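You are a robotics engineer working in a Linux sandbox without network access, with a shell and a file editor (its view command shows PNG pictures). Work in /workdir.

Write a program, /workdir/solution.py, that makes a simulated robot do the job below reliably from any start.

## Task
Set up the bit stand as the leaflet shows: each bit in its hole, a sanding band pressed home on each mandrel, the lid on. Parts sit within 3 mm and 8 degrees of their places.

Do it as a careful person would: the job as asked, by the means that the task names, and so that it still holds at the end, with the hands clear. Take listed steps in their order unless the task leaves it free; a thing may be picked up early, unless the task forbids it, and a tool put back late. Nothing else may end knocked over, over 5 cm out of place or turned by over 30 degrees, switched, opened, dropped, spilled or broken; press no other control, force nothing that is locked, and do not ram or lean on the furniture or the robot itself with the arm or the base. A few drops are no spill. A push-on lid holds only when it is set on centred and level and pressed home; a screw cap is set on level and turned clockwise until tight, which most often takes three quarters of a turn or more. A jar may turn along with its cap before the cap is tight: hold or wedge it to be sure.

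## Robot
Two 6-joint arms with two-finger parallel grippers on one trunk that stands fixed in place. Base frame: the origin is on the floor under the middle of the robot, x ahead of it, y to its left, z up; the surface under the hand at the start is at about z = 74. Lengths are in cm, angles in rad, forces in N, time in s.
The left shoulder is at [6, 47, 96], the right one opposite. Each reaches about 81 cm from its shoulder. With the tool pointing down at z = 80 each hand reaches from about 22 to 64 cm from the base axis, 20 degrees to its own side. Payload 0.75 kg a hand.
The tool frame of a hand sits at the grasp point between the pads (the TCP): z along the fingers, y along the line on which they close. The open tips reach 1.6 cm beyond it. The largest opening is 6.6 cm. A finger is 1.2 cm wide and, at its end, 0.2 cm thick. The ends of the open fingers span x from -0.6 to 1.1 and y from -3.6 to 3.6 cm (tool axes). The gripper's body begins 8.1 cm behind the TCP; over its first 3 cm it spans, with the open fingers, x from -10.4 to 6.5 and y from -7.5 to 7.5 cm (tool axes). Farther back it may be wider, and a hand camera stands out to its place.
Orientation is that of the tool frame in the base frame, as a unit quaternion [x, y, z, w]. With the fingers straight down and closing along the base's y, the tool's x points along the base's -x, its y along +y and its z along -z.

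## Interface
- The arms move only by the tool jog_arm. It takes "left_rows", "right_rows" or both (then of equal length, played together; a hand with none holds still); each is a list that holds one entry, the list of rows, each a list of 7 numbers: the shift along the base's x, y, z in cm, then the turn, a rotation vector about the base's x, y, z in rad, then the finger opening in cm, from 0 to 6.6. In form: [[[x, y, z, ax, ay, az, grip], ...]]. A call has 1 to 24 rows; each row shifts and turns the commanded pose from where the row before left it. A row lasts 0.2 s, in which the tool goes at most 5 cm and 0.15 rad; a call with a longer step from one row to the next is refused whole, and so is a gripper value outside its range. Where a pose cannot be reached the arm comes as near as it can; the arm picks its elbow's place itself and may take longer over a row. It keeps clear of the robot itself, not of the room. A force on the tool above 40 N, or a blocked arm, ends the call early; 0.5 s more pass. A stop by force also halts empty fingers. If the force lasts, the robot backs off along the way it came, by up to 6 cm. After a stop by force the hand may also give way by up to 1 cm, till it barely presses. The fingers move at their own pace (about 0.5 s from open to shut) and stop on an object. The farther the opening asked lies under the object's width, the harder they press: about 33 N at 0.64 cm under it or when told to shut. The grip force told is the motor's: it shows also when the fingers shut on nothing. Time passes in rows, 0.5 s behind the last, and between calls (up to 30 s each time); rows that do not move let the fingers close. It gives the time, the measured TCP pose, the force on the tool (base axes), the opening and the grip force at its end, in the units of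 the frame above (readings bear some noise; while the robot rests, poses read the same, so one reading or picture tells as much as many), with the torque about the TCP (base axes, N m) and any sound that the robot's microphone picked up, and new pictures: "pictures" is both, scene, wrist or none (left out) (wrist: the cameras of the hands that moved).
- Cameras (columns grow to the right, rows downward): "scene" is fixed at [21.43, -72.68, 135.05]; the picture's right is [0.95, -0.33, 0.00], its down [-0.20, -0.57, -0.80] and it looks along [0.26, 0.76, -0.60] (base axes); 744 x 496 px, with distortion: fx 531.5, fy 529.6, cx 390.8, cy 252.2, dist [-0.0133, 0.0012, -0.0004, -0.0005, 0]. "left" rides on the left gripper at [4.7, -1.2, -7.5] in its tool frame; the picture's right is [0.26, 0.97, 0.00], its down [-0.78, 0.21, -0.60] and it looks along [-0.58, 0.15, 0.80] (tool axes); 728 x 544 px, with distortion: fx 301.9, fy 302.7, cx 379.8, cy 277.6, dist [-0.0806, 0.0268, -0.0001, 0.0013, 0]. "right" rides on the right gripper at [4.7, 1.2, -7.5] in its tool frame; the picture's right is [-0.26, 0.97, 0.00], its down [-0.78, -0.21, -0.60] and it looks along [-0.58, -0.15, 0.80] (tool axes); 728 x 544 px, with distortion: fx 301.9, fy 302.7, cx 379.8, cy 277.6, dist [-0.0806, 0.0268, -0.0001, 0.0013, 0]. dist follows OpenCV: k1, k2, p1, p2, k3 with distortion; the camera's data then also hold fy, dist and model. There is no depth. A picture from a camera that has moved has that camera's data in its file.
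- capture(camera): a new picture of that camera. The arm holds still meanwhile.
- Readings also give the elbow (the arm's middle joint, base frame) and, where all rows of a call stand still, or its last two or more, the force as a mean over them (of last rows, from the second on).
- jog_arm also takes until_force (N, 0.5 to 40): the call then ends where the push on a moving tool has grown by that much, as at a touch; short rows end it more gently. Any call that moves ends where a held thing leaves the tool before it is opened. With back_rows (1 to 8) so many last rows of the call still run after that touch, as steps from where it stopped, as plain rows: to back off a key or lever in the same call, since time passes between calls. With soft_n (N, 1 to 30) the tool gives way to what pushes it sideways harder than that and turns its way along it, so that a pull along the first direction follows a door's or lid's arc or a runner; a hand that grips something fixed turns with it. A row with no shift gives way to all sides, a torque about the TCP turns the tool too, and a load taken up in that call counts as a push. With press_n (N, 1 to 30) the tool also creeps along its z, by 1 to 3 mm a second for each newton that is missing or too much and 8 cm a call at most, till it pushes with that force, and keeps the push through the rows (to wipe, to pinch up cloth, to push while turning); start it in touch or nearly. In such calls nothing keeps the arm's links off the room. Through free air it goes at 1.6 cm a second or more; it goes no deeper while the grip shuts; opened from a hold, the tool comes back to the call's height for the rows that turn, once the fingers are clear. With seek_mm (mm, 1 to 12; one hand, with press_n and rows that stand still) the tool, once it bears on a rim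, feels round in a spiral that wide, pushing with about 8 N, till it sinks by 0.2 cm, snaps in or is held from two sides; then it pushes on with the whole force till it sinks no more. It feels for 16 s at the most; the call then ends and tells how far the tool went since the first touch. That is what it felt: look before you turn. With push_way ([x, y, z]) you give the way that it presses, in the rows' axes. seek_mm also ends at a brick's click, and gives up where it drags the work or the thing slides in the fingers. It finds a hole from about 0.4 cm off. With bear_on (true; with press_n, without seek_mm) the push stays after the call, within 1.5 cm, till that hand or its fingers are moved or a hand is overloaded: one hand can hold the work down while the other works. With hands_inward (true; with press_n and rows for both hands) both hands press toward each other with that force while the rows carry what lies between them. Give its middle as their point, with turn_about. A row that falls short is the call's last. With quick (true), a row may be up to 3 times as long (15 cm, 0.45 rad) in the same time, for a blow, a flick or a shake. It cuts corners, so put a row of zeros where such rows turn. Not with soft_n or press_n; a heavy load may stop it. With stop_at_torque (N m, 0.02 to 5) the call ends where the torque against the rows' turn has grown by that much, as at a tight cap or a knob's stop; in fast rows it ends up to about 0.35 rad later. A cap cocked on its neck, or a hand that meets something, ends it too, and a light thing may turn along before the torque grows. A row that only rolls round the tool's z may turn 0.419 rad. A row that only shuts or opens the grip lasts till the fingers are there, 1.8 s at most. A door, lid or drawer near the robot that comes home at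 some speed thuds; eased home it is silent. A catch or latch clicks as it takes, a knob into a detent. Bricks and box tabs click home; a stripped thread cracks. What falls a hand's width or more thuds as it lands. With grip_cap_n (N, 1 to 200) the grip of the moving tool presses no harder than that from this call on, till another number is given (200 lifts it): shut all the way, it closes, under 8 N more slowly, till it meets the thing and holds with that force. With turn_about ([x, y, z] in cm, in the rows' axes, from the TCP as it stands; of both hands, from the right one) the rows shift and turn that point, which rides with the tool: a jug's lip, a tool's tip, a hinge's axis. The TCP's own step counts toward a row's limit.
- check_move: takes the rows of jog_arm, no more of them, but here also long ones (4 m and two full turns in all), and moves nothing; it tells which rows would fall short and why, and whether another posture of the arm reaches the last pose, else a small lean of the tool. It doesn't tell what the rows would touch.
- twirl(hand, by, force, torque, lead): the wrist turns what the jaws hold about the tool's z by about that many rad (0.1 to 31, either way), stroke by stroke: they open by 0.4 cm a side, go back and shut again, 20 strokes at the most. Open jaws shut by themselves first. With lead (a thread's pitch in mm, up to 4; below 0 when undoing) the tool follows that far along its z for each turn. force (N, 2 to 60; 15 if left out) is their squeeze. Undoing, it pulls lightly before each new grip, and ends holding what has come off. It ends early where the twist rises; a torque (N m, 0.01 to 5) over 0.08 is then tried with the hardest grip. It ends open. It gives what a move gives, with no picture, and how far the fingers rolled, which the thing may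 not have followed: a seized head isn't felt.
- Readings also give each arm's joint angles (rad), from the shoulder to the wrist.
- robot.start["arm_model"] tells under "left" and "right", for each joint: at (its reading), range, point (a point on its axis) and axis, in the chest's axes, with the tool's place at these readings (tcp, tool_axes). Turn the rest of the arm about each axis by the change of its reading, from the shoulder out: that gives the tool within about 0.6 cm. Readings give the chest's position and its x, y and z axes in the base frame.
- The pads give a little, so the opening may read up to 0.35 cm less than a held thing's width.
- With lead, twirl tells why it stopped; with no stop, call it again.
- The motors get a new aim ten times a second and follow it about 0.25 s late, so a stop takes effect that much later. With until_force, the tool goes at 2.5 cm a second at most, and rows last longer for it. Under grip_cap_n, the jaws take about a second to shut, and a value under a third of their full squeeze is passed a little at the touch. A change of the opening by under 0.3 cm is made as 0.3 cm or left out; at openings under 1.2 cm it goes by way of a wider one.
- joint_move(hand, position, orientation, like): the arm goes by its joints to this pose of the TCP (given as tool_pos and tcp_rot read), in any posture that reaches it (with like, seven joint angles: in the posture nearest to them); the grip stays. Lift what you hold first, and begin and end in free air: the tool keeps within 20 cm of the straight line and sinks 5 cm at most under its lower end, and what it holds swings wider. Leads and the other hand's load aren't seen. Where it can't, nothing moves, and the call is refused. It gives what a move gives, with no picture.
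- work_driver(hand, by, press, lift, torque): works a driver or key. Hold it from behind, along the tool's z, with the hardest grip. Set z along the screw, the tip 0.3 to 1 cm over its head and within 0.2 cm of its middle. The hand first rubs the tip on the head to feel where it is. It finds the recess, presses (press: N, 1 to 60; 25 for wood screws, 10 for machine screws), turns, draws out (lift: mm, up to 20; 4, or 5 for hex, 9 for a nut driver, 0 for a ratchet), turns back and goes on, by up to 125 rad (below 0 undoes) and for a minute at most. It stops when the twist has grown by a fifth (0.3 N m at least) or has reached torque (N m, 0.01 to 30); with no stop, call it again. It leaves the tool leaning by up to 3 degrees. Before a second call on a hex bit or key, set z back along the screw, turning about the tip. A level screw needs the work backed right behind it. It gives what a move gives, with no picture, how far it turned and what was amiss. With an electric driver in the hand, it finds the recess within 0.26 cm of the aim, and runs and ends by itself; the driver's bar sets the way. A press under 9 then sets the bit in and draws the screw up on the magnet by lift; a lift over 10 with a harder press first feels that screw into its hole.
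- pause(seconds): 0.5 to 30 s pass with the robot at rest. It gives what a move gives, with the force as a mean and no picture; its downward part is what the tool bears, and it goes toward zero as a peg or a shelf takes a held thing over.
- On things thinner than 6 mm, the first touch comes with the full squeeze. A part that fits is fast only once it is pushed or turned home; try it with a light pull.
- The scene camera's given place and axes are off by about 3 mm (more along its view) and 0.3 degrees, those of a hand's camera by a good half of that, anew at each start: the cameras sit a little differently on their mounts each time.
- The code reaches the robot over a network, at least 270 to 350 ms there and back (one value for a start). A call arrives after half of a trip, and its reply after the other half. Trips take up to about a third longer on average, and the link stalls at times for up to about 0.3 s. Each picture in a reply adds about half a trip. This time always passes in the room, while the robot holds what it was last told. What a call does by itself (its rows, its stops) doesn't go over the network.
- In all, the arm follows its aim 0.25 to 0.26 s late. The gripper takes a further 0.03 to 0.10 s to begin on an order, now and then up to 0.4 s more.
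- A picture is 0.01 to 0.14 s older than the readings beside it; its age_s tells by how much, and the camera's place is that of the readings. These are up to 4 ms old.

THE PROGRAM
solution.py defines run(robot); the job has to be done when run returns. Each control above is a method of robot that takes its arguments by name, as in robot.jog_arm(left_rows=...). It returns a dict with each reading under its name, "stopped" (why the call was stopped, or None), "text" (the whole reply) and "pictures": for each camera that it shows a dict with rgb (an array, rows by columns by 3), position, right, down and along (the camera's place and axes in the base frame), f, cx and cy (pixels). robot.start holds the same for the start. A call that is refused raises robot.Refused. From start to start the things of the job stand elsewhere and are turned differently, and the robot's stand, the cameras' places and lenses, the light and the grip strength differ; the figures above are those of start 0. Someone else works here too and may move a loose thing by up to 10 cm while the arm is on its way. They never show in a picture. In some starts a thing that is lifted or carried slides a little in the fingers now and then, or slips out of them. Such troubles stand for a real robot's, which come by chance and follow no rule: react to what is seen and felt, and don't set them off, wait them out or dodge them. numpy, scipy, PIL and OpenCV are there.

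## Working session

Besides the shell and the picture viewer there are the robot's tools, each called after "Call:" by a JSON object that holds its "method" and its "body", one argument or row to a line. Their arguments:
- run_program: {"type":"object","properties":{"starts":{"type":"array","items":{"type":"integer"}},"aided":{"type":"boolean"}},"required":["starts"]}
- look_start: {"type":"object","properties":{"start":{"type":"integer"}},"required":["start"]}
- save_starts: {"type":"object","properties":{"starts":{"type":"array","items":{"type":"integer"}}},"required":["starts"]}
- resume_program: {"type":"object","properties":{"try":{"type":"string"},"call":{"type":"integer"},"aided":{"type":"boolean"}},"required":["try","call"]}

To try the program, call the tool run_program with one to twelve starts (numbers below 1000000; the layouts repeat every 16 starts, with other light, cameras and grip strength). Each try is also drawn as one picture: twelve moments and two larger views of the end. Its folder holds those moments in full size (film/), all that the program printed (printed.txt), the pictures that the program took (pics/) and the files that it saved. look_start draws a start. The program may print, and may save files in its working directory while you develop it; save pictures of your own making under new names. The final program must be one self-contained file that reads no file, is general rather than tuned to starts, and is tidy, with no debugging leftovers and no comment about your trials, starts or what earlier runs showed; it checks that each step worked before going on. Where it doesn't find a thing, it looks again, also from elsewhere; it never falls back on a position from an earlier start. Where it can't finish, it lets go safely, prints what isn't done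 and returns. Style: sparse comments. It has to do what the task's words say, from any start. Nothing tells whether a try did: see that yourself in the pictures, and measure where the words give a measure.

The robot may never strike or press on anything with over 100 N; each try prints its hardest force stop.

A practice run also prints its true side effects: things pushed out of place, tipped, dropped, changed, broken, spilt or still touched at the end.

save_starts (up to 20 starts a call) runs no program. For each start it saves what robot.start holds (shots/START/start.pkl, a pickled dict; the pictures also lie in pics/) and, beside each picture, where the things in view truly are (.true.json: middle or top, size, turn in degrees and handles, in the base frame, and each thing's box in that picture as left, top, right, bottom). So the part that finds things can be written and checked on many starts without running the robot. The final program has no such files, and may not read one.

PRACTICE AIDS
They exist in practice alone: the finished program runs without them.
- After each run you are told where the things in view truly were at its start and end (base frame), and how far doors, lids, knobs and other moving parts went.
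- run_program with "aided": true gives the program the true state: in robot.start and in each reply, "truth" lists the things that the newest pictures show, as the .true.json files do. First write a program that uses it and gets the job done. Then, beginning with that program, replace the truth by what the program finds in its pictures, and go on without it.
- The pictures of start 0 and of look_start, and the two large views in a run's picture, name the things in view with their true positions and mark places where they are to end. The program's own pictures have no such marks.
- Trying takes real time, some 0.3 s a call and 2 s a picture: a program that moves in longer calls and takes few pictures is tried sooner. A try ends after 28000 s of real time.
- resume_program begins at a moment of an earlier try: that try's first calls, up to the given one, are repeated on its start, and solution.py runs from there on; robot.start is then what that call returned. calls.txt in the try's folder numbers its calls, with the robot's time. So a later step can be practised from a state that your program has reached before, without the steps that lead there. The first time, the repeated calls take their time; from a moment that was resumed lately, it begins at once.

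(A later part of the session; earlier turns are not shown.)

```bash
cd /workdir && sed -n 1,560p core.py
```

```text
"""Sets up the bit stand: mandrels, sanding bands, the other bits, then the lid."""
import contextlib
import copy
import functools
import itertools

import cv2
import numpy as np
from scipy.optimize import linear_sum_assignment
from scipy.spatial import ConvexHull, cKDTree
from scipy.spatial.transform import Rotation

TABLE = 74.0
UP = np.array([0.0, 0.0, 1.0])


# ---------------------------------------------------------------- geometry

def norm(v):
    return np.linalg.norm(v, axis=-1)


def unit(v):
    return v / np.maximum(norm(v), 1e-12)[..., None]


def turn(v):
    return cv2.Rodrigues(np.asarray(v, float))[0]


def rotvec(R):
    return Rotation.from_matrix(R).as_rotvec()


def rz(a):
    c, s = np.cos(a), np.sin(a)
    return np.array([[c, -s, 0], [s, c, 0], [0, 0, 1.0]])


def ry(a):
    c, s = np.cos(a), np.sin(a)
    return np.array([[c, 0, s], [0, 1.0, 0], [-s, 0, c]])


def wrap(a, period=2 * np.pi):
    return (a + period / 2) % period - period / 2


def bearing(v):
    return np.arctan2(v[1], v[0])


def swing(a, b):
    """The smallest rotation that takes direction a to direction b."""
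    axis = np.cross(unit(a), unit(b))
    if norm(axis) < 1e-9:
        return np.eye(3) if a @ b > 0 else np.diag([1.0, -1, -1])
    return turn(unit(axis) * np.arctan2(norm(axis), unit(a) @ unit(b)))


def stance(azimuth, tilt, over=False):
    """Tool pointing down, leant toward an azimuth, with its camera under the fingers or over them."""
    R = rz(azimuth) @ ry(np.pi - tilt)
    return R @ rz(np.pi) if over else R


def crosses(eye, points, planes):
    """Whether the lines of sight to points pass through a convex solid."""
    a, b = planes[:, :3] @ eye + planes[:, 3], points @ planes[:, :3].T + planes[:, 3]
    share = a / (a - b + 1e-12)
    return np.where(a > 0, np.where(b > 0, 2, share), 0).max(1) < np.where((a <= 0) & (b > 0), share, 1).min(1)


def ring(r, z, at=(0, 0), n=16):
    a = np.arange(n) * 2 * np.pi / n
    return np.c_[at[0] + r * np.cos(a), at[1] + r * np.sin(a), np.full(n, z)]


def slab(a, b, heights, corner=0.01, at=(0, 0)):
    t = np.linspace(0, np.pi / 2, 5)
    rim = np.vstack([np.c_[sx * (a - corner + corner * np.cos(t)), sy * (b - corner + corner * np.sin(t))]
                     for sx in (1, -1) for sy in (1, -1)]) + at
    return np.vstack([np.c_[rim, np.full(len(rim), z)] for z in heights])


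def lathe(*profile):
    return np.vstack([ring(r, z) for z, r in profile])


# ---------------------------------------------------------------- shapes of things

class Shape:
    """Convex pieces as (vertices, layer, colour of inside minus outside). Higher layers hide lower ones."""

    def __init__(self, pieces):
        self.pieces = pieces
        self.V = np.vstack([p[0] for p in pieces])
        self.first = np.cumsum([0] + [len(p[0]) for p in pieces])
        self.sharp = np.ones(len(self.V))


def hue(*rgb):
    return np.r_[unit(np.array(rgb, float)), 0]


ANY = np.array([0, 0, 0, 1.0])
BRIGHT, DARK, COPPER, LABEL = hue(1, 1, 1), hue(-1, -1, -1), hue(1, -0.4, -0.6), hue(0.1, -1, -0.5)

RIM, SEAT, DECK = 1.81, 1.9, 2.6
FOAM, SLOT_DEPTH, BORE_DEPTH = 2.4, 1.4, 1.6
TRAY = 0.8
LID_TOP, KNOB_TOP = 4.2, 5.8
BAND_LENGTH, BAND_RADIUS, BAND_BORE = 1.26, 0.41, 0.32
LENGTH = {'mandrel': 4.0, 'flame': 4.2, 'carbide': 4.1, 'polisher': 4.3, 'brush': 4.22, 'band': BAND_LENGTH, 'lid': KNOB_TOP}
FLANGE = 2.74
SHANK = 0.1175
BACK_ROW = [(x, 1.7) for x in (-5.1, -1.7, 1.7, 5.1)]
FRONT_ROW = [(x, -1.7) for x in (-5.1, -1.7, 1.7, 5.1)]
SLOTS = [(x, y) for y in (2, -2) for x in (-5.4, -1.8, 1.8, 5.4)]
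PEGS = [(x, -5.8) for x in (-5.4, -1.8, 1.8, 5.4)]

# The leaflet's plan, left to right as seen from the label.
BAND_ORDER = ['brown', 'yellow', 'pink', 'blue']
BIT_ORDER = ['flame', 'carbide', 'polisher', 'brush']

# Logarithms of red and of blue over green.
TINTS = {'brown': (0.29, -0.15), 'yellow': (0.14, -0.89), 'pink': (0.34, 0.11), 'blue': (-0.32, 0.29),
         'lid': (0.2, -0.06), 'label': (0.54, 0.18), 'carbide': (0.21, -0.84), 'polisher': (-0.68, -0.3),
         'brush': (0.33, 0.56), 'flame': (0.013, -0.024), 'mandrel': (-0.003, 0.006)}

HEADS = {
    'mandrel': [lathe((2.66, 0.41), (FLANGE, 0.41)), lathe((FLANGE, 0.305), (3.78, 0.305), (4.0, 0.228))],
    'flame': [lathe((2.72, 0.13), (2.99, 0.29), (3.3, 0.325), (3.72, 0.25), (4.06, 0.15), (4.2, 0.03))],
    'carbide': [lathe((2.8, 0.35), (4.02, 0.35), (4.1, 0.28))],
    'polisher': [lathe((2.7, 0.35), (2.96, 0.47), (3.53, 0.41), (4.04, 0.25), (4.3, 0.13))],
    'brush': [lathe((2.7, 0.22), (4.22, 0.49))],
}

# How a bit lies: the height of its axis at the foot, and its slope.
REST = {'mandrel': (0.67, -0.097), 'flame': (0.12, 0.06), 'carbide': (0.35, 0), 'polisher': (0.78, -0.105), 'brush': (0.12, 0.088)}


def bit_shape(kind, sunk):
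    head = BRIGHT + 1.6 * ANY if kind == 'flame' else 2 * ANY
    return Shape([(lathe((sunk, SHANK), (2.75, SHANK)), 0, 3 * ANY)] + [(V, 0, head) for V in HEADS[kind]])


def band_shape(colour):
    rgb = np.exp(np.insert(TINTS[colour], 1, 0))
    return Shape([(lathe((0, BAND_RADIUS), (BAND_LENGTH, BAND_RADIUS)), 0, 1.5 * hue(*rgb - rgb.mean()) + 0.5 * ANY)])


def bore(at, eye):
    """The dark of a countersunk hole as it shows from the eye, drawn on the deck."""
    P = ring(0.136, DECK - 0.135, at, 12)
    P += (eye - P) * 0.135 / max(eye[2] - P[0, 2], 0.5)
    d = P[:, :2] - at
    P[:, :2] = at + d * np.minimum(1, 0.275 / norm(d))[:, None]
    return P


def base_shape(eye):
    pieces = [(slab(8, 4.6, (0, RIM)), 0, 3 * COPPER + 0.3 * ANY),
              (np.vstack([slab(7.15, 3.75, (RIM, DECK - 0.03), 0.4), slab(7.12, 3.72, [DECK], 0.4)]), 1, 0.3 * ANY - 3 * COPPER),
              (slab(7.135, 3.735, [DECK - 0.015], 0.4), 2, 1.5 * BRIGHT),
              (slab(1.495, 0.29, [DECK + 0.02], at=(0, -3.1)), 3, 3 * LABEL)]
    shape = Shape(pieces + [(bore(h, eye), 3, 1.5 * DARK) for h in BACK_ROW + FRONT_ROW])
    for start in shape.first[:2]:
        shape.sharp[start:start + 20] = 0.05  # shadows blur the lower edges
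    return shape


def board_shape():
    return Shape([(slab(9, 5.5, (0, 0.79), 1.0), 0, DARK), (slab(7.2, 3.395, (0.79, FOAM)), 1, DARK),
                  (slab(7.2, 3.395, [FOAM]), 2, ANY)] + [(ring(0.255, FOAM, s, 12), 3, DARK) for s in SLOTS])


def tray_shape():
    pegs = [(lathe((TRAY, 0.28), (1.2, 0.28)) + [*at, 0], 1, DARK) for at in PEGS]
    return Shape([(slab(9.5, 8.5, (0, TRAY), 1.0), 0, DARK)] + pegs)


def lid_shape():
    neck, head = lathe((LID_TOP, 0.7), (4.8, 0.7)), lathe((4.8, 0.9), (KNOB_TOP - 0.1, 0.9), (KNOB_TOP, 0.81))
    hood = np.vstack([slab(7.54, 4.14, (0, LID_TOP - 0.17), 0.3), slab(7.38, 3.98, [LID_TOP - 0.01], 0.14)])
    return Shape([(hood, 0, 3 * DARK), (neck, 1, 3 * COPPER), (head, 1, 3 * COPPER)])


def finger_pieces(opening):
    wedge = np.array([[0.85, 0, 1.58], [-0.14, 0, 1.53], [0.85, 0.18, 1.58], [-0.14, 0.18, 1.53],
                      [-2.73, 0.72, -5.57], [-2.73, 2.9, -5.57], [2.05, 0.7, -4.57], [2.05, 2.91, -4.57]])
    boss = np.vstack([ring(1.28, y, (1.45, -5.04))[:, [0, 2, 1]] for y in (0.81, 2.65)])
    block = np.array(list(itertools.product((-2.3, 2.7), (0.8, 2.6), (-5.6, -7.0))))
    return [((V + [0, opening / 2, 0]) * [1, side, 1], 0, DARK) for side in (-1, 1) for V in (wedge, boss, block)]


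def box(x, y, z):
    return np.array(list(itertools.product(x, y, z)), float)


BODY = [box((-2.8, 2.8), (-7.5, 7.5), (-11, -7.2)), box((2, 6.5), (-3, 3), (-11, -7)),
        box((-10.4, -2), (-2.8, 2.8), (-14, -8.1)), box((-3.5, 3.5), (-4, 4), (-24, -11))]


def hand_shape(opening):
    return Shape(finger_pieces(opening) + [(V, 0, DARK) for V in BODY])


@functools.lru_cache(None)
def hand_cloud(opening):
    """Points over the hand, and the room that each of them should keep."""
    points = []
    for V, _, _ in finger_pieces(opening)[::3]:
        for t in (0, 0.06, 0.14, 0.24, 0.36, 0.5, 0.66, 0.83, 1):
            a, b, c, d = V[:4] * (1 - t) + V[[6, 4, 7, 5]] * t
            points += [a, b, c, d, (c + d) / 2]
    points += [p for V, _, _ in finger_pieces(opening)[1::3] for p in V[::4]]
    for V in BODY:
        low, high = V.min(0), V.max(0)
        grid = box(*[np.linspace(a, b, int((b - a) / 2.2) + 2) for a, b in zip(low, high)])
        points += list(grid[((grid == low) | (grid == high)).any(1)])
    points = np.array(points)
    return points, np.clip(0.1 * (1.5 - points[:, 2]), 0, 0.7)


# ---------------------------------------------------------------- pictures

class View:
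    def __init__(self, pic, R, o, gain=1.0):
        self.rgb = cv2.GaussianBlur(pic['rgb'].astype(np.float32) * np.float32(gain), (0, 0), 0.6)
        self.f = np.array([pic['f'], pic.get('fy', pic['f'])])
        self.c = np.array([pic['cx'], pic['cy']])
        self.dist = np.array(pic.get('dist', np.zeros(5)), float)
        self.R, self.o = R, o
        self.hidden, self.solids = np.zeros(self.rgb.shape[:2], np.uint8), []

    def tints(self):
        logs = np.log(self.rgb + 10)
        return logs[..., ::2] - logs[..., 1:2]

    def pix(self, X):
        C = (X - self.o) @ self.R
        n = C[..., :2] / np.maximum(C[..., 2:], 0.5)
        x, y = n[..., 0], n[..., 1]
        k1, k2, p1, p2, k3 = self.dist
        r = np.minimum(x * x + y * y, 3.0)
        return np.stack([x * k + 2 * p1 * x * y + p2 * (r + 2 * x * x), y * k + p1 * (r + 2 * y * y) + 2 * p2 * x * y], -1) * self.f + self.c

    def rays(self, uv):
        n = (np.asarray(uv, float).reshape(-1, 1, 2) - self.c) / self.f
        n = cv2.undistortPointsIter(n, np.eye(3), self.dist, None, None, (3, 20, 1e-9)).reshape(-1, 2)
        return unit(np.c_[n, np.ones(len(n))]) @ self.R.T

    def on_plane(self, uv, z):
        d = self.rays(uv)
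        return self.o + d * ((z - self.o[2]) / np.minimum(d[:, 2], -1e-3))[:, None]

    def sample(self, uv, image=None):
        image = self.rgb if image is None else image
        m = np.ascontiguousarray(uv.reshape(-1, 2).T, np.float32)
        pad = -m.shape[1] % 256
        m = np.pad(m, ((0, 0), (0, pad))).reshape(2, -1, 256)
        out = cv2.remap(image, m[0], m[1], cv2.INTER_LINEAR, borderMode=cv2.BORDER_REPLICATE)
        return out.reshape(-1, *image.shape[2:])[:uv.size // 2].reshape(*uv.shape[:-1], *image.shape[2:])

    def sees(self, uv):
        h, w = self.hidden.shape
        u, v = np.clip(np.rint(uv), -1, 9999).astype(int).T
        inside = (u > 2) & (u < w - 3) & (v > 2) & (v < h - 3)
        return inside & (self.hidden[v.clip(0, h - 1), u.clip(0, w - 1)] == 0)

    def cover(self, shape, V, grow=2, mask=None):
        mask = np.zeros_like(self.hidden) if mask is None else mask
        uv, ahead = np.clip(self.pix(V), -3000, 3000), (V - self.o) @ self.R[:, 2] > 1
        for a, b in zip(shape.first, shape.first[1:]):
            if ahead[a:b].any():
                hull = cv2.convexHull(np.rint(uv[a:b]).astype(np.int32))
                cv2.fillConvexPoly(mask, hull, 1)
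                if grow:
                    cv2.polylines(mask, [hull], True, 1, 2 * grow)
        return mask

    def masked(self, things):
        view = copy.copy(self)
        view.hidden = self.hidden.copy()
        for thing in things:
            self.cover(*thing.model(self.o), mask=view.hidden)
        return view

    def outline(self, shape, V, step=3.0):
        """Visible outline samples: two vertex indices, the share between them, pixel, outward normal, colour weights."""
        rays = unit(V - self.o)
        axis = unit(rays.mean(0))
        for _ in range(20):
            if (rays @ axis).min() < 0.1:
                axis = unit(axis + 0.15 * rays[(rays @ axis).argmin()])
        frame = swing(UP, axis)
        flat = lambda X: (X - self.o) @ frame[:, :2] * 300 / np.maximum((X - self.o) @ frame[:, 2:], 0.01)
        uv, hulls = flat(V), []
        for (_, layer, w), a, b in zip(shape.pieces, shape.first, shape.first[1:]):
            i = a + cv2.convexHull(uv[a:b].astype(np.float32), returnPoints=False).ravel()
            j = np.roll(i, -1)
            keep = norm(uv[j] - uv[i]) > 1e-3
            if keep.sum() > 2:
                hulls.append((i[keep], j[keep], unit(uv[j] - uv[i])[keep, ::-1] * [1, -1], layer, w))
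        out = []
        for k, (i, j, outward, layer, w) in enumerate(hulls):
            ends = np.r_[0, np.cumsum(350 * norm(rays[j] - rays[i]))]
            count = max(6, int(ends[-1] / step))
            s = (np.arange(count) + 0.5) * ends[-1] / count
            e = np.searchsorted(ends, s) - 1
            t = ((s - ends[e]) / np.diff(ends)[e])[:, None]
            X = V[i[e]] * (1 - t) + V[j[e]] * t
            p = self.pix(X)
            n = unit(self.pix(X + 0.01 * unit(V[j[e]] - V[i[e]])) - p + 1e-12)[:, ::-1] * [1, -1]
            ok = self.sees(p) & (unit(X - self.o) @ self.R[:, 2] > 0.45)
            for planes in self.solids:
                ok &= ~crosses(self.o, X, planes)
            beside = flat(X) + outward[e]
            for m, (i2, _, outward2, layer2, _) in enumerate(hulls):
                if m != k and layer2 >= layer:
                    ok &= (beside @ outward2.T - (uv[i2] * outward2).sum(1)).max(1) > 0
            out.append((i[e][ok], j[e][ok], t[ok], p[ok], n[ok], np.tile(w, (ok.sum(), 1))))
        if not out:
            return [np.zeros(0, int)] * 2 + [np.zeros((0, k)) for k in (1, 2, 2, 4)]
        return [np.concatenate(c) for c in zip(*out)]

    def contrast(self, p, n, w):
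        """Step in colour across an edge, and that step as a share of the brightness there."""
        a, b = self.sample(p - 0.8 * n), self.sample(p + 0.8 * n)
        d = a - b
        g = (d * w[..., :3]).sum(-1) + norm(d) * w[..., 3]
        return g, g / ((a + b).mean(-1) / 2 + 40)

    def edges(self, p, n, w, reach):
        s = np.arange(-reach - 0.5, reach + 0.6, 0.5)
        g, rel = self.contrast(p[:, None] + s[:, None] * n[:, None], n[:, None], w[:, None])
        peak = (g[:, 1:-1] >= g[:, :-2]) & (g[:, 1:-1] > g[:, 2:])
        merit = peak * np.sqrt(np.clip(rel[:, 1:-1], 0, 0.5)) * np.exp(-0.5 * (s[1:-1] / reach) ** 2)
        k = merit.argmax(1) + 1
        r = np.arange(len(p))
        a, b, c = g[r, k - 1], g[r, k], g[r, k + 1]
        shift = s[k] + 0.25 * np.clip((a - c) / np.minimum(a - 2 * b + c, -1e-6), -1, 1)
        return shift, (merit.max(1) > 0) * np.clip((rel[r, k] - 0.03) / 0.1, 0, 1)

    def match(self, shape, V, reach, step=1.5):
        """Best shift of a shape's outline in the picture, with its score from 0 to 1."""
        _, _, _, p, n, w = self.outline(shape, V, 4.0)
        if len(p) < 6:
            return np.zeros(2), 0.0
        k = slice(None, None, len(p) // 150 + 1)
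        s = np.arange(-int(reach / step), int(reach / step) + 1) * step
        grid = np.stack(np.meshgrid(s, s), -1).reshape(-1, 2)
        score = np.clip(self.contrast(p[k] + grid[:, None], n[k], w[k])[1] / 0.2, 0, 1).mean(1)
        best = (score * (1 - 0.15 * (grid ** 2).sum(1) / max(reach, 1) ** 2)).argmax()
        return grid[best], score[best]


def fit(views, shape, place, sigma, x=None, reaches=(4, 3, 2, 1.5), step=3.0):
    """Fits parameters x (prior 0 +- sigma) so that the vertices place(x) lie on edges in the views."""
    sigma = np.asarray(sigma, float)
    x = np.zeros(len(sigma)) if x is None else np.array(x, float)
    for reach in reaches:
        V = place(x)
        steps = [place(x + d) for d in np.diag(sigma * 1e-3)]
        J, shift, weight, total = [], [], [], 0
        for view in views:
            i, j, t, p, n, w = view.outline(shape, V, step)
            if len(i):
                J.append(np.array([((view.pix(W[i] * (1 - t) + W[j] * t) - p) * n).sum(1) * 1e3 for W in steps]).T)
                s, c = view.edges(p, n, w, reach)
                sharp = np.minimum(shape.sharp[i], shape.sharp[j]) if reach < 6 else np.ones(len(i))
                shift.append(s)
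                weight.append(c * sharp)
                total += sharp.sum()
        if not J:
            return x, 0.0, np.diag(sigma ** 2), 0
        J, shift, weight = np.vstack(J), np.concatenate(shift), np.concatenate(weight)
        d = np.zeros(len(x))
        for scale in np.maximum(reach / np.array([1, 2, 3, 4, 4]), 1.0):
            w = weight / (1 + ((shift - J @ d) / scale) ** 2) ** 2
            H = (J.T * w) @ J + np.eye(len(x))
            d = np.linalg.solve(H, J.T @ (w * shift) - x / sigma)
        x = x + d * sigma
    hit = weight * (np.abs(shift - J @ d) < 0.8)
    return x, hit.sum() / total, np.linalg.inv(H) * np.outer(sigma, sigma), hit.sum()


# ---------------------------------------------------------------- arms

class Trouble(Exception):
    pass


class Blocked(Trouble):
    pass


UPPER_ARM, FOREARM, HAND = np.array([5.955, 0, 30.0]), 30.0, 19.972
LOW = np.array([-3.0, -1.7, 0.1, -2.9, 0.12, -2.97])
HIGH = np.array([3.0, 1.19, 2.65, 2.9, 2.12, 2.97])
PLAY = np.array([0.0024, 0.012, 0.0065, 0.003, 0.004, 0.003])
STIFFNESS = 23000.0
TIP = np.array([0.35, 0, 1.55])
WIDE = 6.6


class Arm:
    """One arm. Poses are true ones: the readings with the joints' offsets added."""

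    def __init__(self, link, side):
        self.link, self.side = link, side
        self.sign = -1 if side == 'left' else 1
        self.shoulder = np.array([6, -47 * self.sign, 0]) + np.round(link.reply['chest position'], 1)
        self.offsets = np.zeros(6)
        self.bias = np.zeros(3)
        self.aim_p, self.aim_R = self.read('tool_pos'), stance(0, 0)
        self.grip = WIDE
        self.held = self.taken = self.up = None
        self.setbacks = 0
        self.free = 0.0
        self.slack = np.zeros(6)
        picture = link.reply['pictures'][side]
        R = Rotation.from_quat(self.read('tcp_rot')).as_matrix()
        self.cam_R = Rotation.from_matrix(R.T @ np.array([picture[k] for k in ('right', 'down', 'along')]).T).as_matrix()
        self.cam_p = (picture['position'] - self.read('tool_pos')) @ R
        self.seat_camera(picture)

    def read(self, name):
        return np.array(self.link.reply[f'{self.side}_{name}'], float)

    def width(self):
        return float(self.read('grip_width'))

    def joints(self):
        return np.delete(self.read('joint angles'), 2)

    def forward(self, q):
        """Tool position and axes, and a point and an axis for each joint."""
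        R1 = rz(self.sign * q[0])
        elbow = self.shoulder + R1 @ ry(q[1]) @ UPPER_ARM
        R3 = R1 @ ry(q[1] + q[2])
        wrist = elbow + FOREARM * R3[:, 2]
        R4 = R3 @ rz(self.sign * q[3])
        R = R4 @ ry(q[4]) @ rz(self.sign * q[5])
        points = np.array([self.shoulder, self.shoulder, elbow, wrist, wrist, wrist])
        axes = np.array([self.sign * UP, R1[:, 1], R1[:, 1], self.sign * R3[:, 2], R4[:, 1], self.sign * R[:, 2]])
        return wrist + HAND * R[:, 2], R, points, axes

    def inverse(self, p, R):
        d = p - HAND * R[:, 2] - self.shoulder
        upper, crook = norm(UPPER_ARM), np.arctan2(UPPER_ARM[0], UPPER_ARM[2])
        bend = np.arccos(np.clip((d @ d - upper ** 2 - FOREARM ** 2) / (2 * upper * FOREARM), -1, 1))
        lean = np.arctan2(norm(d[:2]), d[2]) - np.arctan2(FOREARM * np.sin(bend), upper + FOREARM * np.cos(bend)) - crook
        M = (rz(bearing(d)) @ ry(lean + bend + crook)).T @ R
        return np.array([self.sign * bearing(d), lean, bend + crook, self.sign * np.arctan2(M[1, 2], M[0, 2]),
                         np.arccos(np.clip(M[2, 2], -1, 1)), self.sign * np.arctan2(M[2, 1], -M[2, 0])])

    def ease(self, p, R):
        """How comfortably a pose is reached: 1 is easy, below 0 is out of reach."""
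        q = self.inverse(p, R) - self.offsets
        return min(1.0, (q[2] - 0.55) / 0.4, (q[4] - 0.2) / 0.25, (np.minimum(q - LOW, HIGH - q) / 0.15).min())

    def heading(self, point):
        return bearing(point - self.shoulder)

    def pose(self):
        q = self.joints()
        p, R = self.forward(q + self.offsets)[:2]
        return p + self.read('tool_pos') - self.forward(q)[0] + self.bias, R

    def point(self, local):
        p, R = self.pose()
        return p + R @ local

    def command(self, p, R):
        """The joint command under which the tool comes down to rest at a true pose."""
        lever = norm((p - 10 * R[:, 2] - self.shoulder)[:2])
        return self.inverse(p, R) - self.offsets - [0, 0.00066 * lever - 0.038, -0.007, 0, 0.022, 0]

    def send(self, rows, **options):
        """Plays rows, and tells why they were stopped if they were."""
        for k in range(0, len(rows), 24):
            part = [[float(v) for v in row] for row in rows[k:k + 24]]
            lag = self.lag()
            stopped = self.link.jog(**{f'{self.side}_rows': [part]}, **options)
            if stopped:
                self.aim_p = self.read('tool_pos')
                self.aim_R = Rotation.from_quat(self.read('tcp_rot')).as_matrix()
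                self.slack = np.zeros(6)
                return stopped
            for row in part:
                self.aim_p, self.aim_R = self.aim_p + row[:3], turn(row[3:6]) @ self.aim_R
            self.slack = np.clip(self.slack + self.lag() - lag, -PLAY, PLAY)
        return None

    def lag(self):
        return self.inverse(self.aim_p, self.aim_R) - self.joints()

    def rows_through(self, poses):
        rows, p0, R0 = [], self.aim_p, self.aim_R
        for p, R in poses:
            step = np.round(np.r_[p - p0, rotvec(R @ R0.T)], 9)
            n = int(max(norm(step[:3]) / 4.5, norm(step[3:]) / 0.14)) + 1
            rows += [[*step / n, self.grip]] * n
            p0, R0 = p, R
        return rows

    def rows_along(self, *moves, step=0.5):
        rows = []
        for move in moves:
            n = int(norm(move) / step) + 1
            rows += [[*np.asarray(move) / n, 0, 0, 0, self.grip]] * n
        return rows

    def shift(self, *moves, step=0.5, **options):
        return self.send(self.rows_along(*moves, step=step), **options)

    def lift(self, height, step=0.5):
        """Rises straight, taking up the joints' play first."""
        goal = self.point(TIP) + height * UP
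        q, shoulder = self.inverse(self.aim_p, self.aim_R), self.joints()[1]
        q += 1.7 * PLAY * np.clip((self.inverse(self.aim_p + UP, self.aim_R) - q) / 0.004, -1, 1)
        for _ in range(9):
            if self.send(self.rows_through([self.forward(q)[:2]])) or self.joints()[1] < shoulder - 0.0012:
                break
            q[1] -= 0.004
        self.climb(goal, step)

    def climb(self, goal, step=0.5):
        start = self.point(TIP)[2]
        for _ in range(int((goal[2] - start) / step) + 8):
            miss = goal - self.point(TIP)
            rise = min(miss[2], step if self.point(TIP)[2] - start < 1.0 else 1.5)
            if miss[2] < 0.25 or self.shift(np.r_[np.clip(0.6 * miss[:2], -0.3, 0.3), rise]):
                break

    def swivel(self, S, about, shift=0.0):
        """Turns the tool by S about one of its points, and shifts it."""
        return self.send(self.rows_through([(self.aim_p + shift + (np.eye(3) - S) @ self.aim_R @ about, S @ self.aim_R)]))

    def sink(self, local, goal, force=5.0, step=0.15, patience=0, steer=None):
        """Steps a point of the tool straight down to a goal. Tells whether it got there before the push grew by force.
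        With patience, it feels about for that many steps under that push. steer gives the turn that is still wanted."""
        across = self.sign * rz(self.heading(goal))[:, 1] * norm((goal - self.shoulder)[:2])
        felt = 0
        for _ in range(60 + patience):
            miss = goal + min(0.008 * felt, 0.08) * rz(0.5 * felt)[:, 0] - self.point(local)
            if miss[2] > -0.04:
                return True
            move = np.r_[np.clip(0.5 * miss[:2], -0.25, 0.25), max(-step if miss[2] > -1.6 else -0.3, miss[2] - 0.05)]
            way = np.clip(miss @ unit(across) / 0.06, -1, 1)
            move += way * across * max(0.8 * PLAY[0] - np.sign(way) * self.slack[0], 0)
            if self.push() > force:
                felt += 1
                move[2] = 0.1 * (self.push() > force + 3)
            twist = rotvec(steer()) + min(0.001 * felt, 0.012) * np.sin(0.8 * felt) * UP if steer else np.zeros(3)
            S = turn(np.clip(0.5 * twist, -0.01, 0.01) * (norm(twist) > 0.005))
```

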